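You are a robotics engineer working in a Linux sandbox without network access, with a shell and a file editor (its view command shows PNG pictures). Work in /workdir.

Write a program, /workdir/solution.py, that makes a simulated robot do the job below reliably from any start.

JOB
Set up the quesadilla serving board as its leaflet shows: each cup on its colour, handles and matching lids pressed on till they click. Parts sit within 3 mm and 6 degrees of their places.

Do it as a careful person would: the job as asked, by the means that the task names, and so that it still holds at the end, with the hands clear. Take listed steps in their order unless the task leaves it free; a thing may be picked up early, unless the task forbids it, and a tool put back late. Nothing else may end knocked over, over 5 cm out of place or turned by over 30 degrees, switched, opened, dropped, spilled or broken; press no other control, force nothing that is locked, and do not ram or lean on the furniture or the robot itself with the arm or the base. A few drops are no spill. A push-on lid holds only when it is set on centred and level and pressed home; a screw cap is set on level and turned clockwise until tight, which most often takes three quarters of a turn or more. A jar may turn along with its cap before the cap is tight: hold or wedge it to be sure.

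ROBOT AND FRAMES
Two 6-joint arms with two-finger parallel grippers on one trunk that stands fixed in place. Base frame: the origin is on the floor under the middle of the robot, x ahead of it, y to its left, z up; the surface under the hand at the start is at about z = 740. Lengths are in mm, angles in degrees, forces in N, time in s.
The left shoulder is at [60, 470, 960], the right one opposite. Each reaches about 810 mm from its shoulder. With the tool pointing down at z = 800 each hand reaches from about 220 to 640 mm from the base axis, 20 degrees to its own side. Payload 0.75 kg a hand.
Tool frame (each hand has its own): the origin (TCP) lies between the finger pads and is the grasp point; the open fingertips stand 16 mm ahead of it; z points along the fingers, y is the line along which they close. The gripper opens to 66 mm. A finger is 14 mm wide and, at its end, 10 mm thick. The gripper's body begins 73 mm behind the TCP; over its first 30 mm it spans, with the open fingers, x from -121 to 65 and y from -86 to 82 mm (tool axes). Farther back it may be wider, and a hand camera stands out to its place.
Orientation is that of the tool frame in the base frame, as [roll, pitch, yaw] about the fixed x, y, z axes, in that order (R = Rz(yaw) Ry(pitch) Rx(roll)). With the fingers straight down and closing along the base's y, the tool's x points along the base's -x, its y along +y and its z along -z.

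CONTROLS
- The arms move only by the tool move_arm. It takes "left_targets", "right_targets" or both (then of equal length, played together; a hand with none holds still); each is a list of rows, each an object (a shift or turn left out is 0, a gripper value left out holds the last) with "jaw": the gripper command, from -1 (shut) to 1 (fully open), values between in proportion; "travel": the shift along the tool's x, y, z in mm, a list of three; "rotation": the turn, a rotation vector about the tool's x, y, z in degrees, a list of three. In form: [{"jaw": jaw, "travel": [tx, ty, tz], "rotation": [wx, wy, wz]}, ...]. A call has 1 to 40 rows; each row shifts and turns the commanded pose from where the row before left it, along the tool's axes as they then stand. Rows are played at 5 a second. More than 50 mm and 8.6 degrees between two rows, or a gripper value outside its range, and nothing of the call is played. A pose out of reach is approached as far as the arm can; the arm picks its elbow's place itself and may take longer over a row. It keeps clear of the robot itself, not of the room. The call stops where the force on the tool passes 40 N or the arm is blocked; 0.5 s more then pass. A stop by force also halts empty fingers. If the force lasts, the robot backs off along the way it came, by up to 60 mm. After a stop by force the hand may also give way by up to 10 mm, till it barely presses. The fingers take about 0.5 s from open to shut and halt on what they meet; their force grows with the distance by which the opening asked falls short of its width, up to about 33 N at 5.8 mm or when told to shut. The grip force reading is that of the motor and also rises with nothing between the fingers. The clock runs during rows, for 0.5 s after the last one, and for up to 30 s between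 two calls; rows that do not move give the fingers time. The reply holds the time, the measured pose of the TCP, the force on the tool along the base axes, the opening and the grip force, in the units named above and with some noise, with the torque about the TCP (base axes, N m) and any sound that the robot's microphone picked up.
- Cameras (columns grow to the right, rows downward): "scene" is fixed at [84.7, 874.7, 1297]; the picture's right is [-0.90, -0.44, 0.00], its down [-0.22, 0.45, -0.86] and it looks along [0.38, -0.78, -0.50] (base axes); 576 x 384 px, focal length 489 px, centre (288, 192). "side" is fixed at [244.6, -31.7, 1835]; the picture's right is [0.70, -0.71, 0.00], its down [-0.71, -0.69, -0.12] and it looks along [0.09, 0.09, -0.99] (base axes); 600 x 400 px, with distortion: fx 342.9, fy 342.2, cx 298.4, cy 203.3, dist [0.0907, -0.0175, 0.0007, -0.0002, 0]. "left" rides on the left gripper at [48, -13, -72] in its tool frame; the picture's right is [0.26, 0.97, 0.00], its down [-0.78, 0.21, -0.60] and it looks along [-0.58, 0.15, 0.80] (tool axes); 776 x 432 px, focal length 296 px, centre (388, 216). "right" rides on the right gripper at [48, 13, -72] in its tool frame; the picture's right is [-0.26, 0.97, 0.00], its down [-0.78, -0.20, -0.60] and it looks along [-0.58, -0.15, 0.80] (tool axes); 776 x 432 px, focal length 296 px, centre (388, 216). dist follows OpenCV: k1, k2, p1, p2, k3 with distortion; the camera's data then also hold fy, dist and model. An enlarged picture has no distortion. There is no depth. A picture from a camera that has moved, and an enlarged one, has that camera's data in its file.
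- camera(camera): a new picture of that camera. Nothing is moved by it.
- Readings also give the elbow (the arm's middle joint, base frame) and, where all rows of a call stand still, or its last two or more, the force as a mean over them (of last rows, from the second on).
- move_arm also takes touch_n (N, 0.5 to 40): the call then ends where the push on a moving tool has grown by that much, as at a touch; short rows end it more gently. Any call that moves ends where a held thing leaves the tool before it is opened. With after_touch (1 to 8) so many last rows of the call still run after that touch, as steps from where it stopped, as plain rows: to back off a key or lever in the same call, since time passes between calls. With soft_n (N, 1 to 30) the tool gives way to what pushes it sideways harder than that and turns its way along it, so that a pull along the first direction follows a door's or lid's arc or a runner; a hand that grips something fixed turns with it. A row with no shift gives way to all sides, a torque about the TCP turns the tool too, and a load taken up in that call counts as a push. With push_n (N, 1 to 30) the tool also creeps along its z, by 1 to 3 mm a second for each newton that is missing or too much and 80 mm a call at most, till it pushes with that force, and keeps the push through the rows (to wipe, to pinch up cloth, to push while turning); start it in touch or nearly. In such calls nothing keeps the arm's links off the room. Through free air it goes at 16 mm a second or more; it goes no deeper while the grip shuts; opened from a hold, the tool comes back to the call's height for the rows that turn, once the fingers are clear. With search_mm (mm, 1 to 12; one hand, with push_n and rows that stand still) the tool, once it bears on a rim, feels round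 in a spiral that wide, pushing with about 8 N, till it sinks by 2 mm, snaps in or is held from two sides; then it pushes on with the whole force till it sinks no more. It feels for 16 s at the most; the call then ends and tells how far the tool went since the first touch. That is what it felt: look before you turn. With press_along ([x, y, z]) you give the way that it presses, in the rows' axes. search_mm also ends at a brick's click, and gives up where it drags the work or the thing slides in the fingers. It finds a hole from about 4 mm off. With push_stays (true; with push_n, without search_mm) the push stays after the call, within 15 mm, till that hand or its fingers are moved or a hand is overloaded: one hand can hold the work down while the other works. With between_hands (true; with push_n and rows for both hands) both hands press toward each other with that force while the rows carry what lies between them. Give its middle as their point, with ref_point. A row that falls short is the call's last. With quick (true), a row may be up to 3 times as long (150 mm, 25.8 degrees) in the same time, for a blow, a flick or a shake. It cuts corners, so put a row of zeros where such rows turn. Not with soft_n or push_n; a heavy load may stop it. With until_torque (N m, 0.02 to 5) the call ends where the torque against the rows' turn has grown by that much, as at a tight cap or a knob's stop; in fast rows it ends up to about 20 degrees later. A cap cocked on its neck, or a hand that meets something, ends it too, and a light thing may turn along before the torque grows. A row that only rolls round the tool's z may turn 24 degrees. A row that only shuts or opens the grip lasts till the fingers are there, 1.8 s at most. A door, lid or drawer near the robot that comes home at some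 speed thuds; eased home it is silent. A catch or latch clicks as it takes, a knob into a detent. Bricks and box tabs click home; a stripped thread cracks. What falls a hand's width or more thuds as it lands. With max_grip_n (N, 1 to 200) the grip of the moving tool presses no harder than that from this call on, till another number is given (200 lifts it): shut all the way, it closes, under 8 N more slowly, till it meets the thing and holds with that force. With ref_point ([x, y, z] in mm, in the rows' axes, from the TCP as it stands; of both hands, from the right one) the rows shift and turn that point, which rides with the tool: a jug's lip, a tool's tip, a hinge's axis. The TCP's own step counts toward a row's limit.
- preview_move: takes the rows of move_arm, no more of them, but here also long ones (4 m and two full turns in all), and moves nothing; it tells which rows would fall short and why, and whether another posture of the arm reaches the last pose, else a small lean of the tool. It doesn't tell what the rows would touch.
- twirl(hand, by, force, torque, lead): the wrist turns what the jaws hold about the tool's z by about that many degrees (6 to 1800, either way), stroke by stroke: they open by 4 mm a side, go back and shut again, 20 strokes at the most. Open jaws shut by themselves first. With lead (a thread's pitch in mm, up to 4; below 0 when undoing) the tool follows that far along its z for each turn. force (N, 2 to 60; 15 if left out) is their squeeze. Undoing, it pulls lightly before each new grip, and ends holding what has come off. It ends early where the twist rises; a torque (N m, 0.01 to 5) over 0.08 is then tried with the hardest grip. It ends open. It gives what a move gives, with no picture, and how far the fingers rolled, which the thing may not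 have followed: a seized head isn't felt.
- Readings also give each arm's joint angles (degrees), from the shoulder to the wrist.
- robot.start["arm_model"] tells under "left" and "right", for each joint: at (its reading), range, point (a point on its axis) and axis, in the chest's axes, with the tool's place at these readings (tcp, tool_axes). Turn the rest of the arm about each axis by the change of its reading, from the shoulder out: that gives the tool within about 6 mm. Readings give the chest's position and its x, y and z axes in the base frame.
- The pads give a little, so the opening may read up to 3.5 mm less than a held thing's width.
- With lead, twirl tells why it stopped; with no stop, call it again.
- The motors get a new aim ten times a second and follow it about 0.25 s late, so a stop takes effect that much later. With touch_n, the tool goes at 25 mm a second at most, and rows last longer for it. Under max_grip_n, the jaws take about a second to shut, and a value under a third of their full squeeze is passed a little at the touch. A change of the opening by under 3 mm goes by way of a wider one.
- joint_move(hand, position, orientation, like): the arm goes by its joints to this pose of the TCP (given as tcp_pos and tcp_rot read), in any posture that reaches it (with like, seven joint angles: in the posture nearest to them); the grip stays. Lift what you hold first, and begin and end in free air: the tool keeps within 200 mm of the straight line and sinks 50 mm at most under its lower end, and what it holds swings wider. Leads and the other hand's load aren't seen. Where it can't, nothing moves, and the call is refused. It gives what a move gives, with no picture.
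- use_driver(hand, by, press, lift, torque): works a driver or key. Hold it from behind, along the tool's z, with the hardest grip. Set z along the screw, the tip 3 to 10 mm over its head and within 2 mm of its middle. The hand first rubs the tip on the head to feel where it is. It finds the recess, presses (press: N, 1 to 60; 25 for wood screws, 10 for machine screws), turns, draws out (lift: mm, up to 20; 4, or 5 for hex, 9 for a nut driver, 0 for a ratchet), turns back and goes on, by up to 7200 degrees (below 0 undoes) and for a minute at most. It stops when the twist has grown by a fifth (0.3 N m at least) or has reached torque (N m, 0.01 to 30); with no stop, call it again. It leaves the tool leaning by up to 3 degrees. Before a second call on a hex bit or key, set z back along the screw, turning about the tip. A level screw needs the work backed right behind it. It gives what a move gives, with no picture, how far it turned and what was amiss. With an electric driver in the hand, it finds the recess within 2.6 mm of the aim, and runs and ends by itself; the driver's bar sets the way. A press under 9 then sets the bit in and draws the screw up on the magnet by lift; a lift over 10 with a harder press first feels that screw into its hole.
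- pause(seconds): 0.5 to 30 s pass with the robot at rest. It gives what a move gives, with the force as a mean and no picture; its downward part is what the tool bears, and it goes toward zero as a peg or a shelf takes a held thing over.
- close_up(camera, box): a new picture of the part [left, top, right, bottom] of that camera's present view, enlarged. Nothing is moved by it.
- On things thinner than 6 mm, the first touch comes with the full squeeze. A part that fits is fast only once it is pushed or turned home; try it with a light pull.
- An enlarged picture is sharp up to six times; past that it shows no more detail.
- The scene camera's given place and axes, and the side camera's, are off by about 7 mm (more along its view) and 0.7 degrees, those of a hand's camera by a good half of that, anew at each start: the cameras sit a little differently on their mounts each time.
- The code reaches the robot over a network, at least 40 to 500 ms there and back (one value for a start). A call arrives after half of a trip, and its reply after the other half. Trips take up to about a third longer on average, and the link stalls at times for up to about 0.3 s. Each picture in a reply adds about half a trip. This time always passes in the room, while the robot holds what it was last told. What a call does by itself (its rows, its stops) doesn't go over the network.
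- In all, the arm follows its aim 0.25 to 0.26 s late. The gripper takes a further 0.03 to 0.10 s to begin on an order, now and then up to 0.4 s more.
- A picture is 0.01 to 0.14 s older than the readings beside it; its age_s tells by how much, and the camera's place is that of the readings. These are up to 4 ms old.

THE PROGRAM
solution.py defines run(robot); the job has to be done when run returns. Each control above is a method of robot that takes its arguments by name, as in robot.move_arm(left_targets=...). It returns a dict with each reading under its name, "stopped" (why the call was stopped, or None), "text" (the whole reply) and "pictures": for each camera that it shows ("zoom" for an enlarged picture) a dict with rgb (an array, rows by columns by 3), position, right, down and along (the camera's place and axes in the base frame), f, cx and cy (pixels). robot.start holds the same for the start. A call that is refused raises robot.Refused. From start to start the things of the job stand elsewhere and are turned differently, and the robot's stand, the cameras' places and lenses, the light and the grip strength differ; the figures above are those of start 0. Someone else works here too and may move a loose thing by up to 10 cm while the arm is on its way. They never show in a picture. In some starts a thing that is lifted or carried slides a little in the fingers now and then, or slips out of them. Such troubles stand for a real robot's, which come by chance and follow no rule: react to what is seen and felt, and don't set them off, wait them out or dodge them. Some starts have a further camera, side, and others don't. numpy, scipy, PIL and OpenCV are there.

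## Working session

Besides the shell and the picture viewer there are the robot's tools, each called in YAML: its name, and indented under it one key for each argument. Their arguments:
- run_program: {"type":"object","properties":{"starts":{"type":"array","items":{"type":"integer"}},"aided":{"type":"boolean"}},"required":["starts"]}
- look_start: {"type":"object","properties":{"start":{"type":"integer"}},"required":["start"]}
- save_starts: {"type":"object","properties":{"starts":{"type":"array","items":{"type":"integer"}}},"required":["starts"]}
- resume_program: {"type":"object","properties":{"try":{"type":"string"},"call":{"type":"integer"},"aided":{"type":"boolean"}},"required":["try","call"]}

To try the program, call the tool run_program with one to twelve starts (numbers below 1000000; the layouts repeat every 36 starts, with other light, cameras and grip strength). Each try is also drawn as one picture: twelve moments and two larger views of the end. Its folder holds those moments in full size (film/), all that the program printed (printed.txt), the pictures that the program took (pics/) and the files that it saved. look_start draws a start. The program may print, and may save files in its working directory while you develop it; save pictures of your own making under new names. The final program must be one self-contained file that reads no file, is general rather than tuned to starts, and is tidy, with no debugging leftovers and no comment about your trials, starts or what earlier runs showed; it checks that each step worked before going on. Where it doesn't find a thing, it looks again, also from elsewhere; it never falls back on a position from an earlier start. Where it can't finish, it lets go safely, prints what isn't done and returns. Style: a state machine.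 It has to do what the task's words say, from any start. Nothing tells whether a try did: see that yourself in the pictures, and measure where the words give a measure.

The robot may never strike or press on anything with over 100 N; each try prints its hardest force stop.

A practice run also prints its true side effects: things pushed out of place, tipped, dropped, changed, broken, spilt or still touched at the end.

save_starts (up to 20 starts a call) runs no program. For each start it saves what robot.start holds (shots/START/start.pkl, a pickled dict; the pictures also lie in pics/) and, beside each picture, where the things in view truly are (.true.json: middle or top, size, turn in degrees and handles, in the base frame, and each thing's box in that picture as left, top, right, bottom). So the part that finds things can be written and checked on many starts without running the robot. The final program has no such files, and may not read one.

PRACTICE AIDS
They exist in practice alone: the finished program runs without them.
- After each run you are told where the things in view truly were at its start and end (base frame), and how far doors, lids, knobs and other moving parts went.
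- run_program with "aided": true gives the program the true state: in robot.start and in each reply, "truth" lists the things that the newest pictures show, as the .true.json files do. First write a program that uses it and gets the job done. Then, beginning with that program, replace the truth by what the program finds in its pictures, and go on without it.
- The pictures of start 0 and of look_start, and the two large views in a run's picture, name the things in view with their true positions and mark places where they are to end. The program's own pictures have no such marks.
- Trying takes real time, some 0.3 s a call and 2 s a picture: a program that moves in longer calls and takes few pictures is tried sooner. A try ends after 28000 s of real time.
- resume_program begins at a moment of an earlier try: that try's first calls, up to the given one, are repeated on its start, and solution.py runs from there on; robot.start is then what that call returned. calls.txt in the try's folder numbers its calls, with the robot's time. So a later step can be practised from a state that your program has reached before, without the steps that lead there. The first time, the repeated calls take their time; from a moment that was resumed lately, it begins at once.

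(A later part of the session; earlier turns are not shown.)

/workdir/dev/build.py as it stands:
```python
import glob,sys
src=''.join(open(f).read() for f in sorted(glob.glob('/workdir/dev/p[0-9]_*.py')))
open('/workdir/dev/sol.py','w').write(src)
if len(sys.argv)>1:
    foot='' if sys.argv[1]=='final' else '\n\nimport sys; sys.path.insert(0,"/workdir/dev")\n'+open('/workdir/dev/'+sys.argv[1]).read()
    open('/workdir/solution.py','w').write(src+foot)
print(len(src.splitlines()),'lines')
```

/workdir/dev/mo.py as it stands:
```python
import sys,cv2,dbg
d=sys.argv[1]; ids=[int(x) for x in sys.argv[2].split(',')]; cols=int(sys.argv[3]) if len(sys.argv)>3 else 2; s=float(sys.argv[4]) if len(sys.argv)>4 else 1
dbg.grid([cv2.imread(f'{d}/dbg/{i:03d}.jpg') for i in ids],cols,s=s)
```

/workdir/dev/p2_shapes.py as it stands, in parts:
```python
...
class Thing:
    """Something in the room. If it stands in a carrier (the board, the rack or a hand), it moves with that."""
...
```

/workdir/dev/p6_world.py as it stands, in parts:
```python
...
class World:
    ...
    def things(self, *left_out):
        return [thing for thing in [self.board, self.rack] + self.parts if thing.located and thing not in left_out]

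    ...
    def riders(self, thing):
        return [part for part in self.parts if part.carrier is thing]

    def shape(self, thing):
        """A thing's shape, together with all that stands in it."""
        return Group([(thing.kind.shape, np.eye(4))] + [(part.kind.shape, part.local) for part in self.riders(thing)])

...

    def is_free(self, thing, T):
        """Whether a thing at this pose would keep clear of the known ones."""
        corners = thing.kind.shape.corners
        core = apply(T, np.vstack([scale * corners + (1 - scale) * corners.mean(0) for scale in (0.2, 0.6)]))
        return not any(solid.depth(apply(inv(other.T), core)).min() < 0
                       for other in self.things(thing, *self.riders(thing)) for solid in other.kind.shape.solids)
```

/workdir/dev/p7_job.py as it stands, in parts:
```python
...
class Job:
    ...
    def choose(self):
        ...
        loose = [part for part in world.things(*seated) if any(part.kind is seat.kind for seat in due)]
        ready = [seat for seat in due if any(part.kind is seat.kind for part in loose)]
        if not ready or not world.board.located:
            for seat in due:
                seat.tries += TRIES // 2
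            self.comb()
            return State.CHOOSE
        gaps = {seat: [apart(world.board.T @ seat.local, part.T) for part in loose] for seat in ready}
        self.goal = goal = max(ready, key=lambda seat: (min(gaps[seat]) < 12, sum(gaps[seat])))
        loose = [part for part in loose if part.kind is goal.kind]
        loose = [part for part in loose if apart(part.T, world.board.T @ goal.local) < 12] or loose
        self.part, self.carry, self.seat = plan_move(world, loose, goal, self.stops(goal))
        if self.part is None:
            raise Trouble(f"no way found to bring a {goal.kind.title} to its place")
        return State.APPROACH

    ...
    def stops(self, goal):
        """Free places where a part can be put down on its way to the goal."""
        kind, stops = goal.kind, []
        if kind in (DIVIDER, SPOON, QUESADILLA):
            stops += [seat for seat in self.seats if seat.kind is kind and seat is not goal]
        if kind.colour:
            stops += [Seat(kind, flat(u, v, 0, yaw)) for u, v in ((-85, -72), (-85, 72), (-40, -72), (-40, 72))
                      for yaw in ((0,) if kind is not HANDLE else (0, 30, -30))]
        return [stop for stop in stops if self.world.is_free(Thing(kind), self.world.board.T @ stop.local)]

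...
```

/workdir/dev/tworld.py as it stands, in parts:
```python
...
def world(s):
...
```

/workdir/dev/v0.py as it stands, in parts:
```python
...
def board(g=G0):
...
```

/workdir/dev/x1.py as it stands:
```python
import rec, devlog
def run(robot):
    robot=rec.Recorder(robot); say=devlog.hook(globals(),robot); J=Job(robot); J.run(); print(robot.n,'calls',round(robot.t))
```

```bash
cd /workdir/dev; cat > ed.py <<'E'
def sub(path,*pairs):
    s=open(path).read()
    for a,b in pairs:
        assert s.count(a)==1,(path,a,s.count(a))
        s=s.replace(a,b)
    open(path,'w').write(s)
E
python - <<'E'
from ed import sub
sub('p6_world.py',('''for other in self.things(thing, *self.riders(thing)) for solid in other.kind.shape.solids)''','''for other in self.things(thing, *self.riders(thing), *left_out) for solid in other.kind.shape.solids)'''),
 ('def is_free(self, thing, T):','def is_free(self, thing, T, *left_out):'))
sub('p7_job.py',('''        return [stop for stop in stops if self.world.is_free(Thing(kind), self.world.board.T @ stop.local)]''',
'''        return [stop for stop in stops if self.world.is_free(Thing(kind), board.T @ stop.local, board)]'''),
('kind, stops = goal.kind, []','kind, board, stops = goal.kind, self.world.board, []'))
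E
python build.py x1.py; export OMP_NUM_THREADS=1 OPENBLAS_NUM_THREADS=1; (python tworld.py 2 12 > /tmp/a 2>&1 & python tworld.py 14 19 > /tmp/b 2>&1; wait); cat /tmp/a /tmp/b
```

```text
1645 lines
2 [381. -93.] Dl7/1> Dr7/0 Dl16/2> Dr0/0 Dl0/0> Dl0/2 Dl24/5>~29 Dr0/0 d-- Cr0/0 Cr32/2 Cr0/0 Sr32/3 Sr40/6~1 Sl40/6~39 Qr32/6~47 Ql16/5 Ql16/3 Ql24/4 9s
12 [388. -94.] Dl7/1> Dr7/0 Dl16/2> Dr0/0 Dl7/0> Dl0/2 Dl24/5>~32 Dr0/0 d-- Cr0/0 Cr0/0 Cr0/0 Sr32/3 Sr48/7 Sl48/6 Ql40/8 Ql24/6 Qr40/13t24~21 Ql48/17t36~29 17s
14 [396.  14.] Dl16/1> Dr16/0 Dl7/1> Dl7/1 Dl16/3> Dr7/0 Dl32/8>~43 Dr0/0 d-- Cr32/3 Cr16/1 Cr16/2 Sl0/0 Sl7/0 Sl24/1 Ql7/0> Qr0/1 Ql24/6 Ql16/4 Ql7/3 11s
19 [ 434. -129.] Dl24/5>~30 Dr7/0 Dl16/4>~12 Dr7/4 d-- d-- d-- Cr24/1 Cr7/1 Cr0/0 Sr24/2 Sr40/4 Sr48/7 Qr32/3 Qr32/7 Ql32/8~43 Ql32/6 13s
```

```bash
cd /workdir/dev; python - <<'E'
from ed import sub
sub('p7_job.py',('key=lambda seat: (min(gaps[seat]) < 12, sum(gaps[seat])))','key=lambda seat: (seat.tries > 0 and min(gaps[seat]) < 12, sum(gaps[seat])))'))
E
python build.py x1.py; export OMP_NUM_THREADS=1 OPENBLAS_NUM_THREADS=1; (python tworld.py 2 12 1 > /tmp/a 2>&1 & python tworld.py 14 19 > /tmp/b 2>&1; wait); cat /tmp/a /tmp/b
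```

```text
1645 lines
2 [381. -93.] Dl7/1> Dr7/0 Dl24/5~30 Dl16/2 Dl7/1 Dl0/0 Cr0/0 Cr32/3 Cr0/0 Sr32/3 Sr40/6~1 Sl40/6~39 Qr32/7 Ql16/5 Ql16/3 Ql24/4 9s
12 [388. -94.] Dl7/1> Dr7/0 Dl24/6~34 Dl16/2 Dl7/1 Dl7/0 Cr0/0 Cr0/0 Cr0/0 Sr32/3 Sr48/7 Sl48/6 Ql40/8 Ql24/6 Qr40/13t24~21 Ql48/17t36~29 18s
1 [389. -75.] Dl7/1> Dr16/1 Dl16/3~12 Dl7/1 Dl7/0 Dl0/0 Cr0/0 Cr24/2 Cr0/0 Sr32/3 Sr40/5 Sl40/5 Ql32/7~39 Ql16/4 Ql16/3 Ql32/5 8s
14 [396.  14.] Dl16/1> Dr7/1 Dl32/9~45 Dl16/3 Dl7/1 Dl7/0 Cr32/3 Cr16/1 Cr16/2 Sl0/0 Sl7/0 Sl24/1 Ql7/0> Qr0/1 Ql24/6 Ql16/4 Ql7/3 12s
19 [ 434. -129.] Dl24/5>~30 Dr7/0 Dl24/5> Dr7/0 Dl24/5> Dr7/0 Dl24/6~29 Dl16/4~13 Cr24/1 Cr7/1 Cr0/0 Sr24/2 Sr40/4 Sr48/7 Qr32/5 Qr32/7 Ql32/8~43 Ql32/6 15s
```

run_program:
  starts: [2]

```text
start 2: the program ran to its end; ended at 1099 s after 525 calls; force stops 0; side effects: none; picture: runs/015_start2/film.png
truly, at the start (base frame, mm): serving board middle [381.0, -93.0, 757.0], turned -88.0 degrees; divider middle [381.0, 258.0, 769.0], turned -81.0 degrees; divider middle [385.0, 229.0, 769.0], turned -81.0 degrees; divider middle [390.0, 199.0, 769.0], turned -81.0 degrees; divider middle [395.0, 169.0, 769.0], turned -81.0 degrees; divider middle [399.0, 140.0, 769.0], turned -81.0 degrees; dip spoon middle [303.0, 236.0, 786.0], turned -81.0 degrees; dip spoon middle [311.0, 187.0, 786.0], turned -81.0 degrees; dip spoon middle [319.0, 137.0, 786.0], turned -81.0 degrees; toasted quesadilla middle [586.0, 220.0, 770.0], turned -93.0 degrees; toasted quesadilla middle [528.0, -11.0, 766.0], turned 1.0 degrees; toasted quesadilla middle [496.0, 162.0, 766.0], turned 4.0 degrees; toasted quesadilla middle [581.0, 118.0, 770.0], turned -93.0 degrees; salsa cup middle [420.0, -402.0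, 757.0], turned 147.0 degrees; sour cream cup middle [699.0, -348.0, 757.0], turned 46.0 degrees; guacamole cup middle [501.0, -520.0, 757.0], turned 111.0 degrees
truly, at the end (base frame, mm): serving board middle [382.0, -95.0, 757.0], turned -88.0 degrees; divider middle [381.0, -99.0, 775.0], turned 92.0 degrees; divider middle [381.0, -70.0, 775.0], turned 92.0 degrees; divider middle [379.0, -41.0, 775.0], turned 92.0 degrees; divider middle [378.0, 18.0, 775.0], turned -88.0 degrees; divider middle [379.0, -12.0, 775.0], turned -88.0 degrees; dip spoon middle [324.0, -253.0, 768.0], turned -7.0 degrees; dip spoon middle [385.0, -200.0, 790.0], turned -89.0 degrees; dip spoon middle [451.0, -195.0, 790.0], turned -91.0 degrees; toasted quesadilla middle [586.0, 220.0, 770.0], turned -93.0 degrees; toasted quesadilla middle [528.0, -11.0, 766.0], turned 1.0 degrees; toasted quesadilla middle [496.0, 162.0, 766.0], turned 4.0 degrees; toasted quesadilla middle [581.0, 118.0, 770.0], turned -93.0 degrees; salsa cup middle [320.0, -151.0, 772.0], turned 179.0 degrees; sour cream cup middle [384.0, -148.0, 772.0], turned -149.0 degrees; guacamole cup middle [447.0, -147.0, 772.0], turned 155.0 degrees
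386 GRASP: the hand does not get to the green lid
440 INSERT: the spoon does not go down into its place
512 INSERT: the spoon does not go down into its place
515 Not done: a spoon is not in its place.
515 Not done: a quesadilla is not in its place.
515 Not done: a quesadilla is not in its place.
515 Not done: a quesadilla is not in its place.
515 Not done: a quesadilla is not in its place.
525 525 calls 908
```

run_program:
  starts: [15]

```text
start 15: the program ran to its end; ended at 1015 s after 479 calls; force stops 0; side effects: none; picture: runs/016_start15/film.png
truly, at the start (base frame, mm): serving board middle [404.0, 29.0, 757.0], turned -89.0 degrees; divider middle [392.0, 348.0, 769.0], turned -94.0 degrees; divider middle [390.0, 318.0, 769.0], turned -94.0 degrees; divider middle [388.0, 288.0, 769.0], turned -94.0 degrees; divider middle [386.0, 258.0, 769.0], turned -94.0 degrees; divider middle [384.0, 228.0, 769.0], turned -94.0 degrees; dip spoon middle [312.0, 343.0, 786.0], turned -94.0 degrees; dip spoon middle [308.0, 294.0, 786.0], turned -94.0 degrees; dip spoon middle [305.0, 244.0, 786.0], turned -94.0 degrees; toasted quesadilla middle [643.0, 83.0, 766.0], turned 179.0 degrees; toasted quesadilla middle [529.0, 323.0, 770.0], turned -85.0 degrees; toasted quesadilla middle [664.0, 256.0, 766.0], turned 172.0 degrees; toasted quesadilla middle [611.0, 174.0, 766.0], turned 85.0 degrees; salsa cup middle [607.0, -124.0, 757.0], turned 6.0 degrees; sour cream cup middle [475.0, -190.0, 757.0], turned -129.0 degrees; guacamole cup middle [380.0, -347.0, 757.0], turned -103.0 degrees
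truly, at the end (base frame, mm): serving board middle [404.0, 29.0, 757.0], turned -89.0 degrees; divider middle [403.0, 140.0, 775.0], turned -89.0 degrees; divider middle [404.0, 54.0, 775.0], turned -89.0 degrees; divider middle [404.0, 82.0, 775.0], turned -89.0 degrees; divider middle [403.0, 112.0, 775.0], turned -89.0 degrees; divider middle [404.0, 25.0, 775.0], turned -89.0 degrees; dip spoon middle [312.0, 344.0, 786.0], turned -94.0 degrees; dip spoon middle [308.0, 294.0, 786.0], turned -94.0 degrees; dip spoon middle [304.0, 244.0, 786.0], turned -94.0 degrees; toasted quesadilla middle [643.0, 83.0, 766.0], turned 179.0 degrees; toasted quesadilla middle [529.0, 323.0, 770.0], turned -85.0 degrees; toasted quesadilla middle [664.0, 256.0, 766.0], turned 172.0 degrees; toasted quesadilla middle [611.0, 174.0, 766.0], turned 85.0 degrees; salsa cup middle [342.0, -26.0, 772.0], turned -9.0 degrees; sour cream cup middle [405.0, -25.0, 772.0], turned -114.0 degrees; guacamole cup middle [468.0, -25.0, 776.0], turned -130.0 degrees
416 INSERT: the green lid did not click
431 INSERT: the green lid did not click
445 INSERT: the green lid did not click
448 RECOVER: the right arm did not get there: it is held back
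451 RECOVER: the right arm did not get there: it is held back
463 INSERT: the right arm did not get there: out of reach
466 RECOVER: the right arm did not get there: out of reach
469 Not done: a green lid is not in its place.
469 Not done: a spoon is not in its place.
469 Not done: a spoon is not in its place.
469 Not done: a spoon is not in its place.
469 Not done: a quesadilla is not in its place.
469 Not done: a quesadilla is not in its place.
469 Not done: a quesadilla is not in its place.
469 Not done: a quesadilla is not in its place.
479 479 calls 821
```

```bash
cd /workdir/runs; stat -c '%n %y' 015_start2/solution.py 015_start2/film.png 016_start15/solution.py 016_start15/film.png; cat > /workdir/dev/lg.sh <<'E'
#!/bin/bash
# lg.sh RUN [from to]: short log, or the full log between two call numbers
d=$(ls -d /workdir/runs/$1*|head -1)
if [ -z "$2" ]; then grep -e '=====' -e 'play push' -e '!!' -e 'RELEASE' -e heard -e 'out of reach' -e checked -e 'spot' $d/log.txt | sed -e 's/ | stopped in row . (.* hand)//' -e 's/play push_n=/P/' -e 's/ search_mm=/s/' -e 's/ grip [0-9.]*//' -e 's/the \(left\|right\) went:/went/' -e 's/  */ /g' | cut -c1-170
else awk -v a=$2 -v b=$3 '$1>=a && $1<=b' $d/log.txt | sed 's/  */ /g' | cut -c1-220; fi
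E
chmod +x /workdir/dev/lg.sh; /workdir/dev/lg.sh 015
```

```text
015_start2/solution.py 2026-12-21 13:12:05.454622840 +0000
015_start2/film.png 1970-01-01 00:00:00.000000000 +0000
016_start15/solution.py 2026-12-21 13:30:50.663149692 +0000
016_start15/film.png 1970-01-01 00:00:00.000000000 +0000
44 spot rack 0.78(385,198,-81) 0.78(385,198,-81) 0.78(385,198,-81) 0.19(249,187,101) 0.18(264,182,97)
44 spot handle 0.90(552,-276,120) 0.80(605,-26,61) 0.78(605,-26,61) 0.77(605,-26,61) 0.60(564,-294,120) 0.32(572,-309,120) 0.28(738,-214,-178)
44 spot red cup 0.68(414,-403,0) 0.61(413,-401,0) 0.51(415,-405,0) 0.38(535,-128,0) 0.37(537,-129,0) 0.31(536,-128,0) 0.26(533,-127,0)
44 spot white cup 0.75(696,-348,0) 0.30(393,-287,0) 0.23(685,-97,0) 0.22(764,-534,0) 0.21(678,11,0) 0.15(756,-606,0) 0.11(554,-592,0)
44 spot green cup 0.67(495,-519,0) 0.45(495,-519,0) 0.33(563,-366,0) 0.32(563,-366,0) 0.19(563,-366,0) 0.18(558,-381,0) 0.17(558,-381,0)
44 spot red lid 0.91(558,-146,0) 0.76(558,-145,0) 0.74(559,-146,0) 0.70(558,-145,0)
44 spot white lid 0.75(411,-315,0) 0.30(724,-609,0) 0.27(366,-528,0) 0.20(701,151,0) 0.14(770,152,0) 0.14(555,-610,0) 0.11(544,-611,0)
44 spot green lid 0.94(565,-380,0) 0.80(566,-379,0) 0.73(566,-379,0) 0.73(565,-380,0) 0.70(565,-380,0)
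44 spot quesadilla 0.73(579,120,-3) 0.68(492,162,94) 0.61(582,220,-3) 0.57(523,-12,91) 0.53(571,220,-1) 0.47(600,220,175) 0.45(523,-13,90)
44 ===== handle from [ 552.5 -276.8 740.3] to [-143.0 0.0] right cost 1.9 lean 24 open 32
64 P14s3.0 [367.4 50.4 801.3] op 12.8 F [-2.1 -4.3 1.2] went [-0.4, -0.3, -0.9] | heard: snap: sank
64 -- RELEASE height 0.4 off [-0.5 0.7]
69 checked handle [ 0.1 -0.0 0.1 0.0 -0.0 0.2] ok
69 ===== handle from [606.0 -26.8 739.3] to [143.0 0.0] right cost 5.6 lean 40 open 32
89 P14s3.0 [ 379.6 -235.4 805.9] op 12.6 F [-3.2 -0.2 0.7] went [-1.1, 0.0, -1.4] | heard: snap: sank
89 -- RELEASE height -0.0 off [-2.5 0.5]
94 checked handle [ 0.0 -0.1 0.1 0.0 -0.0 0.3] ok
94 ===== divider from [377.0 258.3 745.6] to [-83.0 0.0] RELAY left cost 0.8 lean 8 open 18
115 P3 [369.8 -10.6 796.3] op 4.6 F [-0.9 1.6 8.0] 
115 -- RELEASE height 1.9 off [ 1.0 -0.6]
120 checked divider [-1.0 -0.5 -0.1 0.0 -0.0 0.0] NOT OK
120 ===== divider from [375.7 -9.0 752.1] to [4.0 0.0] right cost 0.2 lean 8 open 18
141 P3 [380.7 -97.1 794.1] op 4.8 F [-0.3 -0.8 7.0] 
141 -- RELEASE height -0.1 off [ 0.3 -0.3]
146 checked divider [ 0.5 -0.2 0.3 0.0 0.0 -0.2] ok
146 ===== divider from [380.4 228.7 745.0] to [-25.0 0.0] left cost 4.9 lean 24 open 18
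169 P3 [375.8 -68.9 793.1] op 4.9 F [-4.3 5.1 7.5] 
169 -- RELEASE height -0.7 off [-0.5 -0.9]
174 checked divider [ 0.1 -0.3 0.1 -0.0 -0.0 0.2] ok
174 ===== divider from [383.1 201.2 745.2] to [-54.0 0.0] left cost 2.1 lean 16 open 18
194 P3 [369.3 -42.3 790.9] op 5.0 F [-1.8 3.8 9.5] 
194 -- RELEASE height -0.6 off [-0.2 -1.0]
199 checked divider [-0.3 0.2 -0.0 -0.0 0.0 -0.2] ok
199 ===== divider from [392.6 142.0 745.1] to [-83.0 0.0] left cost 0.7 lean 8 open 18
220 P3 [377.4 -13.0 790.2] op 5.0 F [-4.5 7.8 7.4] 
220 -- RELEASE height -1.3 off [-0.1 -0.5]
225 checked divider [-0.4 0.1 -0.1 0.0 -0.0 0.3] ok
225 ===== divider from [387.3 172.7 745.2] to [-112.0 0.0] left cost 0.3 lean 0 open 18
245 P3 [376.8 14.4 792.1] op 4.9 F [0.0 2.4 9.5] 
245 -- RELEASE height -1.2 off [-0.6 -0.9]
247 move l 3 [376.1 15.0 794.5] err [-2.7 3.9 -5.8] 0.8 Fz -3.2 op 12.6 heard: pop
250 checked divider [-0.5 0.1 -0.1 0.0 0.0 0.1] ok
250 ===== red cup from [ 414.1 -403.3 738.7] to [ 54.0 -63.0] right cost 0.0 lean 0 open 66
273 -- RELEASE height 2.0 off [ 0.7 -0.1]
278 checked red cup [ 0.3 -0.2 -0.3 -0.0 0.0 135.0] ok
278 ===== white cup from [ 696.3 -348.5 740.6] to [54.0 0.0] right cost 2.4 lean 32 open 66
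296 -- RELEASE height 0.9 off [-0.0 0.6]
301 checked white cup [ 0.0 0.3 0.2 -0.0 0.0 -120.0] ok
301 ===== green cup from [ 495.8 -519.7 739.3] to [54.0 63.0] right cost 0.0 lean 0 open 66
319 -- RELEASE height 2.1 off [-0.2 -0.3]
324 checked green cup [ 0.3 -0.3 -0.2 -0.0 -0.0 135.0] ok
324 ===== red lid from [ 558.6 -146.2 739.3] to [ 54.0 -63.0] right cost 0.6 lean 16 open 34
342 P14s3.0 [ 314.8 -149.5 811.9] op 16.5 F [-1.8 -0.9 4.2] went [-0.1, 0.4, -1.0] | heard: snap: sank
342 -- RELEASE height 0.9 off [1.3 0.7]
347 checked red lid [ -0.9 -1.3 0.2 -0.0 0.0 -165.0] ok
347 ===== white lid from [ 411.2 -315.6 739.6] to [54.0 0.0] right cost 0.0 lean 0 open 34
369 P14s3.0 [ 382.5 -146.5 810.2] op 16.1 F [-1.3 -0.8 0.2] went [-0.7, -0.5, -1.0] | heard: snap: sank
369 -- RELEASE height 1.0 off [0.6 1.3]
374 checked white lid [ -0.5 0.9 0.3 0.0 -0.0 120.0] ok
374 ===== green lid from [ 565.5 -380.9 739.7] to [54.0 63.0] right cost 0.0 lean 0 open 34
386 !! GRASP: the hand does not get to the green lid
390 ===== green lid from [ 565.6 -379.9 741.4] to [54.0 63.0] right cost 0.0 lean 0 open 34
411 P14s3.5 [ 444.9 -143.4 809.7] op 16.3 F [-1.2 -0.9 5.3] went [0.4, 0.1, -1.1] | heard: snap: sank
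411 -- RELEASE height 0.3 off [0.9 1.2]
416 checked green lid [ 0.4 0.2 0.2 -0.0 -0.0 135.0] ok
416 ===== spoon from [309.8 142.2 742.8] to [105.0 63.0] right cost 2.9 lean 32 open 19
439 P3 [ 446.4 -197.2 842.0] op 3.9 F [-4.8 -3.9 5.9] 
440 P7s3.0 [ 447.3 -196.8 840.9] op 3.9 F [5.8 5.3 8.2] went [0.6, 0.4, -1.3]
440 !! INSERT: the spoon does not go down into its place
455 P3 [ 445.8 -196.7 839.5] op 4.0 F [-4.8 -1.3 5.0] 
456 P7s3.5 [ 445.8 -195.7 821.8] op 4.0 F [-10.2 -5.6 7.4] went [0.0, 0.8, -3.0]
456 -- RELEASE height -5.4 off [2.6 2.5]
461 checked spoon [ 0.2 -0.6 0.3 3.9 0.9 -0.5] ok
461 ===== spoon from [301.7 191.8 743.3] to [105.0 0.0] right cost 5.9 lean 48 open 19
484 P3 [ 382.6 -201.1 842.0] op 3.9 F [-4.7 -4.0 5.7] 
485 P7s3.0 [ 383.1 -199.2 827.0] op 3.9 F [-3.2 -1.8 3.6] went [0.5, 2.0, -15.0]: sank
485 -- RELEASE height -2.2 off [2.6 4.3]
490 checked spoon [ 0.4 0.1 0.3 0.2 1.7 -1.1] ok
490 ===== spoon from [292.3 240.0 743.2] to [105.0 -63.0] left cost 6.2 lean 40 open 19
511 P3 [ 319.1 -195.5 839.6] op 3.7 F [-1.3 3.0 4.4] 
512 P7s3.0 [ 318.5 -194.7 837.1] op 3.7 F [ 3.0 -10.0 12.1] left hand out of reach, approached as far as the arm can: row 3 (row 3: joint 2 at its end (1 is at the should
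512 !! INSERT: the spoon does not go down into its place
515 !! Not done: a spoon is not in its place.
515 !! Not done: a quesadilla is not in its place.
515 !! Not done: a quesadilla is not in its place.
515 !! Not done: a quesadilla is not in its place.
515 !! Not done: a quesadilla is not in its place.
516 P3 [ 318.0 -192.5 841.2] op 3.7 F [ 5.5 -11.2 -1.1] 
517 P3 [ 319.0 -196.4 837.3] op 3.7 F [ 4.1 -9.4 4.2] 
518 P3 [ 319.1 -197.9 836.9] op 3.7 F [ 3.1 -5.8 3.6] 
519 P3 [ 319.1 -199.1 837.1] op 3.7 F [-1.1 2.6 3.3] 
525 !! 525 calls 908
```

```bash
cd /workdir/dev; ./lg.sh 015 243 250; ./lg.sh 015 416 461 | grep -v -e '-- [AGCI]'
```

```text
243 move l 2 [377.4 15.2 808.4] err [ 0.4 -0.2 0.7] 0.2 Fz 2.3 op 4.9 
244 move l 5 [377.4 15.2 801.9] err [-1.3 0.4 1.0] 0.3 Fz 3.1 op 4.9 
245 play push_n=3 [376.8 14.4 792.1] op 4.9 grip 33.0 F [0.0 2.4 9.5] 
245 -- RELEASE height -1.2 off [-0.6 -0.9]
246 play max_grip_n=200.0 [376.1 15.0 786.5] op 12.6 grip 0.1 F [ 1.3 -1.5 1.9] 
247 move l 3 [376.1 15.0 794.5] err [-2.7 3.9 -5.8] 0.8 Fz -3.2 op 12.6 heard: pop
248 move l 4 [376.1 15.0 818.5] err [-0.5 -0.2 -4.8] 0.2 Fz -3.2 op 12.6 
249 move l 3 [375.6 14.7 856.5] err [-1.2 0.7 -5.3] 0.4 Fz -5.0 op 65.8 
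249 -- CHECK
250 fit 81 board sup 0.60 seen 277 share 0.46 d [-2.3 -0.0 -0.0 -0.0 0.0 0.2] at [376.2 -94.3 764.0]
250 fit 82 divider sup 0.85 seen 86 share 0.67 d [-0.5 0.1 -0.1 -0.0 0.0 0.1] at [373.0 17.7 751.9]
250 checked divider [-0.5 0.1 -0.1 0.0 0.0 0.1] ok
250 ===== red cup from [ 414.1 -403.3 738.7] to [ 54.0 -63.0] right cost 0.0 lean 0 open 66
416 fit 149 board sup 0.76 seen 222 share 0.38 d [-0.4 0.4 0.5 -0.0 0.0 -0.1] at [377.3 -94.1 764.5]
416 fit 150 green lid sup 0.94 seen 70 share 0.73 d [ 0.4 -0.2 0.2 0.0 0.0 0.0] at [ 441.9 -146.9 784.1]
416 checked green lid [ 0.4 0.2 0.2 -0.0 -0.0 135.0] ok
416 ===== spoon from [309.8 142.2 742.8] to [105.0 63.0] right cost 2.9 lean 32 open 19
417 move r 1 [ 445.8 -145.4 885.3] err [0.9 0.8 7.7] 0.8 Fz -0.6 op 66.0 
419 move r 14 [314.8 113.9 882.5] err [-0.9 0.7 -1.5] 0.3 Fz -0.8 op 66.0 
420 fit 151 rack sup 0.80 seen 338 share 0.75 d [-0.7 0.2 -0.7 -0.1 -0.1 0.2] at [380.0 206.0 739.3]
421 move r 3 [312.2 131.4 850.1] err [-1.9 -0.1 -0.3] 0.3 Fz 0.7 op 66.0 
422 fit 152 rack sup 0.81 seen 327 share 0.74 d [ 0.1 0.4 -0.7 -0.0 -0.1 0.0] at [380.4 206.0 739.3]
423 move r 3 [311.7 136.7 839.6] err [ 0.4 -0.4 -1.9] 0.5 Fz 0.6 op 18.9 
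424 move r 3 [310.9 140.8 825.8] err [ 0.9 0.4 -0.4] 0.1 Fz 2.5 op 18.9 
425 move r 2 [310.9 140.8 820.8] err [ 0.1 0.7 -0.0] 0.1 Fz 2.3 op 18.9 
426 play max_grip_n=200 [311.1 141.8 820.4] op 3.9 grip 33.2 F [1.3 0.6 5.5] 
427 move r 3 [311.1 141.8 828.4] err [-0.4 0.5 3.3] 0.4 Fz -2.6 op 3.9 
428 move r 5 [311.1 141.8 865.4] err [ 0.1 -1.1 0.7] 0.3 Fz -3.2 op 3.9 
429 move r 18 [ 443.1 -198.7 894.1] err [ 2.7 -2.3 0.7] 0.6 Fz 1.7 op 3.9 
430 fit 153 spoon sup 0.77 seen 101 share 0.78 d [ 0.2 0.3 -0.0 0.2 -0.3 0.0] at [ 445.8 -200.0 817.4]
430 fit 154 spoon sup 0.79 seen 102 share 0.79 d [-0.3 0.4 0.9 0.2 -1.3 0.1] at [ 445.6 -200.5 818.3]
430 fit 155 board sup 0.63 seen 239 share 0.42 d [-0.5 -0.0 0.2 0.1 -0.1 -0.2] at [377.2 -93.6 764.2]
431 move r 6 [ 442.7 -198.2 852.8] err [0.5 1.7 3.6] 0.4 Fz 2.1 op 3.9 
432 fit 156 spoon sup 0.73 seen 102 share 0.79 d [-3.2 0.1 -0.2 -0.1 2.1 -0.0] at [ 443.6 -198.8 779.0]
432 fit 157 spoon sup 0.75 seen 102 share 0.79 d [-4.2 0.2 0.8 -0.0 2.9 0.0] at [ 443.5 -199.7 779.9]
432 fit 158 board sup 0.58 seen 185 share 0.33 d [ 0.5 -0.1 0.7 -0.0 -0.0 0.2] at [377.1 -94.1 764.7]
433 move r 4 [ 443.3 -198.1 848.3] err [-0.7 -0.1 0.7] 0.6 Fz 1.9 op 3.9 
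434 move r 2 [ 443.3 -198.1 845.3] err [-1.4 0.2 0.3] 0.4 Fz 2.2 op 3.9 
435 move r 1 [ 443.3 -198.1 845.2] err [-1.6 -0.6 -1.5] 0.3 Fz 0.8 op 3.9 
436 move r 1 [ 443.3 -198.1 843.4] err [-1.0 -0.5 -0.2] 0.2 Fz 0.6 op 3.9 
437 move r 1 [ 443.3 -198.1 843.0] err [ 1.3 -0.4 0.5] 0.3 Fz 0.4 op 3.9 
438 move r 4 [ 443.3 -198.1 838.8] err [2.6 0.3 3.2] 0.5 Fz 5.3 op 3.9 
439 play push_n=3 [ 446.4 -197.2 842.0] op 3.9 grip 33.4 F [-4.8 -3.9 5.9] 
440 play push_n=7 search_mm=3.0 [ 447.3 -196.8 840.9] op 3.9 grip 32.7 F [5.8 5.3 8.2] the right went: [0.6, 0.4, -1.3]
440 !! INSERT: the spoon does not go down into its place
440 -- RECOVER
442 move r 3 [ 447.4 -197.2 848.9] err [-3.3 -6.5 -6.4] 1.7 Fz -3.1 op 3.9 
443 move r 5 [ 447.4 -197.2 880.9] err [-1.7 -5.9 -7.3] 1.7 Fz -3.2 op 3.9 
444 move r 2 [ 445.8 -203.1 925.6] err [-2.8 -4.6 -9.3] 1.8 Fz -2.7 op 3.9 
446 move r 5 [ 443.3 -198.1 894.6] err [-0.2 2.0 1.6] 0.4 Fz 2.8 op 3.9 
447 fit 159 spoon sup 0.71 seen 102 share 0.80 d [-2.4 -0.2 0.3 -0.0 1.4 -0.0] at [ 443.4 -197.7 819.0]
447 fit 160 spoon sup 0.75 seen 100 share 0.78 d [-5.1 0.1 3.7 0.2 1.6 0.1] at [ 443.1 -200.4 822.4]
447 fit 161 board sup 0.66 seen 247 share 0.43 d [-0.9 0.1 0.2 0.1 -0.0 -0.2] at [377.1 -93.2 764.2]
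448 move r 6 [ 442.7 -196.9 852.6] err [ 1.0 -1.1 2.0] 0.4 Fz 2.4 op 3.9 
449 fit 162 spoon sup 0.75 seen 103 share 0.79 d [-0.3 -0.3 0.7 -0.5 0.4 -0.2] at [ 444.4 -197.9 777.5]
449 fit 163 spoon sup 0.77 seen 93 share 0.73 d [-4.6 -0.1 1.3 -0.4 5.2 -0.1] at [ 444.3 -202.2 778.1]
449 fit 164 board sup 0.59 seen 196 share 0.35 d [ 0.7 -0.2 0.5 -0.0 -0.1 0.2] at [377.0 -93.9 764.5]
450 move r 3 [ 443.3 -197.6 847.2] err [-0.1 -1.7 1.0] 0.5 Fz 1.8 op 3.9 
451 move r 2 [ 443.3 -197.6 844.2] err [-0.6 1.0 -0.6] 0.3 Fz 1.7 op 3.9 
452 move r 1 [ 443.3 -197.6 843.2] err [-0.8 -0.8 -1.5] 0.1 Fz 0.7 op 3.9 
453 move r 1 [ 443.3 -197.6 841.4] err [ 0.2 -0.6 -0.7] 0.2 Fz 1.8 op 3.9 
454 move r 3 [ 443.3 -197.6 837.7] err [2.4 0.3 2.4] 0.5 Fz 3.3 op 3.9 
455 play push_n=3 [ 445.8 -196.7 839.5] op 4.0 grip 33.2 F [-4.8 -1.3 5.0] 
456 play push_n=7 search_mm=3.5 [ 445.8 -195.7 821.8] op 4.0 grip 33.0 F [-10.2 -5.6 7.4] the right went: [0.0, 0.8, -3.0]
456 -- RELEASE height -5.4 off [2.6 2.5]
457 play max_grip_n=200.0 [ 446.5 -196.0 819.5] op 12.8 grip 0.0 F [-4.5 -2.1 1.2] 
458 move r 3 [ 446.5 -196.0 827.5] err [ 0.8 -1.3 -5.8] 0.8 Fz -4.3 op 12.8 
459 move r 4 [ 446.5 -196.0 851.5] err [ 0.3 -0.5 -4.1] 0.5 Fz -3.3 op 12.8 
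460 move r 3 [ 446.9 -225.1 880.2] err [-2.2 1.9 -4.6] 0.5 Fz -3.1 op 65.8 
461 fit 165 board sup 0.57 seen 414 share 0.69 d [-0.1 0.4 0.6 0.0 0.1 -0.2] at [377.3 -93.8 764.6]
461 fit 166 spoon sup 0.71 seen 98 share 0.79 d [ 0.2 -0.6 0.3 3.9 0.9 -0.5] at [ 443.5 -197.0 750.8]
461 checked spoon [ 0.2 -0.6 0.3 3.9 0.9 -0.5] ok
461 ===== spoon from [301.7 191.8 743.3] to [105.0 0.0] right cost 5.9 lean 48 open 19
```

View /workdir/runs/015_start2/film.png

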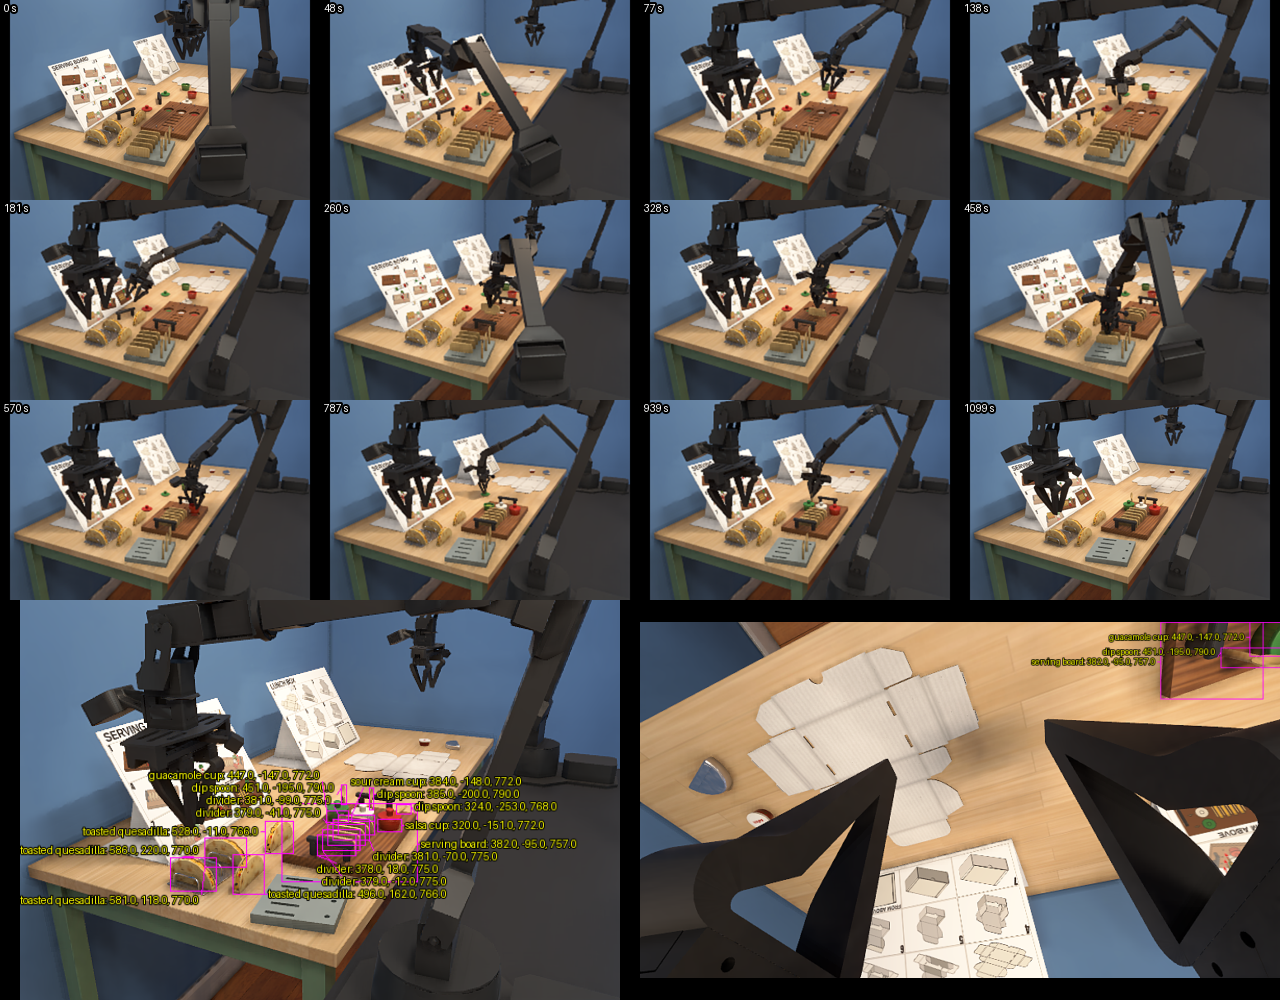

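```bash
cd /workdir/dev; python mo.py /workdir/runs/015_start2 77,80,81,156 2 1; ./lg.sh 016 | tail -n +10
```

```text
53 spot quesadilla 0.50(666,254,82) 0.32(665,269,93) 0.27(644,216,46) 0.24(657,223,64) 0.24(662,284,106) 0.19(648,230,46) 0.13(654,308,120)
57 spot quesadilla 0.50(665,253,82) 0.35(663,240,73) 0.31(654,218,62) 0.28(662,285,107) 0.21(656,299,118)
57 ===== handle from [ 461.8 -276.2 739.9] to [-40.0 -72.0] RELAY right cost 0.9 lean 16 open 32
75 -- RELEASE height 1.3 off [0.2 0.7]
80 checked handle [-0.1 0.5 0.0 0.0 0.0 -1.4] NOT OK
80 ===== handle from [331.3 67.3 764.2] to [143.0 0.0] right cost 0.5 lean 16 open 32
99 P14s3.0 [ 407.2 -115.6 807.9] op 12.9 F [-2.9 -2.0 3.6] went [-0.6, 0.5, -10.8] | heard: snap: sank
99 -- RELEASE height -1.4 off [0.4 0.8]
104 checked handle [-0.0 -0.1 -0.1 -0.0 -0.0 -0.5] ok
104 ===== handle from [577.6 40.8 739.6] to [-143.0 0.0] left cost 10.3 lean 32 open 54
126 P14s3.0 [407.2 171.3 805.0] op 12.9 F [-3.6 2.8 1.4] went [-0.3, 0.2, -0.8] | heard: snap: sank
126 -- RELEASE height -0.3 off [-0.7 0.0]
131 checked handle [-0.3 0.1 0.0 -0.0 0.0 0.4] ok
131 ===== divider from [382.9 227.0 745.4] to [4.0 0.0] left cost 0.3 lean 8 open 18
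151 P3 [410.0 24.0 799.4] op 5.0 F [-1.6 -0.6 9.3] 
151 -- RELEASE height 0.0 off [-0.3 -0.6]
156 checked divider [-0.3 0.4 -0.0 0.0 -0.0 0.0] ok
156 ===== divider from [390.4 317.9 746.2] to [-25.0 0.0] left cost 0.0 lean 0 open 18
177 P3 [408.1 53.8 792.5] op 4.9 F [ 1.0 0.0 10.5] 
177 -- RELEASE height -1.1 off [-0.3 -0.0]
182 checked divider [-0.5 0.3 -0.1 -0.0 -0.0 0.0] ok
182 ===== divider from [388.0 287.3 746.2] to [-54.0 0.0] left cost 0.0 lean 0 open 18
203 P3 [407.9 83.2 791.0] op 4.7 F [-3.2 1.9 11.4] 
203 -- RELEASE height -1.1 off [0.1 0.3]
208 checked divider [-0.2 -0.1 -0.1 0.0 0.0 0.0] ok
208 ===== divider from [385.9 257.7 745.8] to [-83.0 0.0] left cost 0.0 lean 0 open 18
229 P3 [406.8 111.4 802.5] op 5.0 F [-5.1 4.0 5.4] 
230 P7s3.0 [406.6 112.1 792.0] op 5.0 F [ 1.3 -0.2 6.1] went [-0.3, 0.5, -10.4]: sank
230 -- RELEASE height -0.9 off [-0.0 -0.3]
235 checked divider [-0.3 -0.1 -0.0 0.0 0.0 0.1] ok
235 ===== divider from [392.1 347.2 746.1] to [-112.0 0.0] left cost 0.1 lean 0 open 18
256 P3 [407.2 140.6 794.1] op 5.0 F [-0.6 1.5 6.8] 
256 -- RELEASE height -0.7 off [-0.0 -0.3]
261 checked divider [-0.2 -0.2 -0.1 0.0 0.0 0.1] ok
261 ===== red cup from [ 607.4 -125.1 739.5] to [ 54.0 -63.0] right cost 1.6 lean 24 open 66
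285 -- RELEASE height 0.3 off [ 1.1 -0.2]
290 checked red cup [ 0.4 -0.5 -0.4 -0.0 -0.0 105.0] ok
290 ===== white cup from [ 473.5 -189.8 740.4] to [54.0 0.0] right cost 0.1 lean 8 open 66
309 -- RELEASE height 0.6 off [-0.1 -0.6]
314 checked white cup [ 0.3 -0.4 0.2 -0.0 -0.0 135.0] ok
314 ===== green cup from [ 377.5 -347.3 739.4] to [54.0 63.0] right cost 0.9 lean 16 open 66
339 P3 [474.2 -16.5 800.6] op 51.1 F [1.7 2.5 1.6] 
340 P6s3.0 [474.8 -16.7 793.8] op 51.2 F [6.5 6.6 8.0] went [-0.5, -1.2, -6.2]
340 -- RELEASE height 1.2 off [7.5 9.2]
345 checked green cup [ 0.7 -1.4 0.1 0.0 0.0 135.0] ok
345 ===== red lid from [ 542.3 -374.0 739.9] to [ 54.0 -63.0] right cost 0.0 lean 0 open 34
365 P14s3.0 [344.7 -22.4 809.9] op 16.3 F [-2.6 -4.9 -0.2] went [-0.2, -0.3, -1.0] | heard: snap: sank
365 -- RELEASE height -0.3 off [1.6 1.7]
370 checked red lid [ -1.1 0.8 0.3 0.0 -0.0 150.0] ok
370 ===== white lid from [ 292.5 -278.7 739.9] to [54.0 0.0] right cost 0.7 lean 8 open 34
390 P14s3.0 [408.2 -23.9 812.0] op 16.3 F [-2.5 -2.8 3.4] went [-0.1, 0.2, -1.0] | heard: snap: sank
390 -- RELEASE height 0.8 off [1.4 1.6]
395 checked white lid [ -0.1 0.3 0.5 0.0 0.0 120.0] ok
395 ===== green lid from [ 614.5 -281.9 740.0] to [54.0 63.0] right cost 0.7 lean 16 open 34
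414 move r 1 [469.9 -24.5 819.9] err [-0.4 -0.3 -1.8] 0.1 Fz 7.7 op 16.4 heard: snap
416 P14s3.0 [473.0 -22.1 811.9] op 16.4 F [1.7 4.0 5.7] went [2.6, 2.3, -6.0]: sank
416 !! INSERT: the green lid did not click
431 P14s3.5 [476.3 -18.4 814.1] op 16.3 F [-1.6 4.3 13.9] went [5.5, 3.4, -4.4]
431 !! INSERT: the green lid did not click
444 P14s4.0 [467.4 -25.8 812.7] op 16.3 F [0.8 5.6 7.5] went [-2.4, -3.6, 0.9]
445 P22 [470.5 -23.0 811.1] op 16.3 F [-6.1 -3.1 24.0] 
445 !! INSERT: the green lid did not click
448 !! RECOVER: the right arm did not get there: it is held back
451 !! RECOVER: the right arm did not get there: it is held back
463 move r 1 [469.4 -21.9 817.3] err [-1.1 -0.2 1.3] 0.1 Fz 4.5 op 16.0 right hand out of reach, approached as far as the arm can: row 1 (row 1: joint 2 at its end (1 is 
463 !! INSERT: the right arm did not get there: out of reach
466 move r 5 [468.2 -22.1 858.6] err [ -1.7 -2.2 -31.2] 0.7 Fz -1.7 op 16.0 right hand out of reach, approached as far as the arm can: row 2 (row 2: joint 2 at its end (1
466 !! RECOVER: the right arm did not get there: out of reach
469 !! Not done: a green lid is not in its place.
469 !! Not done: a spoon is not in its place.
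469 !! Not done: a spoon is not in its place.
469 !! Not done: a spoon is not in its place.
469 !! Not done: a quesadilla is not in its place.
469 !! Not done: a quesadilla is not in its place.
469 !! Not done: a quesadilla is not in its place.
469 !! Not done: a quesadilla is not in its place.
470 P3 [466.4 -28.2 850.2] op 16.0 F [10.2 11.3 -2.0] 
471 P3 [467.3 -28.2 829.6] op 16.0 F [ 7.1 7.1 -1.3] 
472 P3 [470.5 -25.4 818.7] op 16.0 F [ 9.6 11.4 4.5] 
473 P3 [470.9 -25.0 818.7] op 16.0 F [ 1.4 -0.2 2.4] 
479 !! 479 calls 821
```

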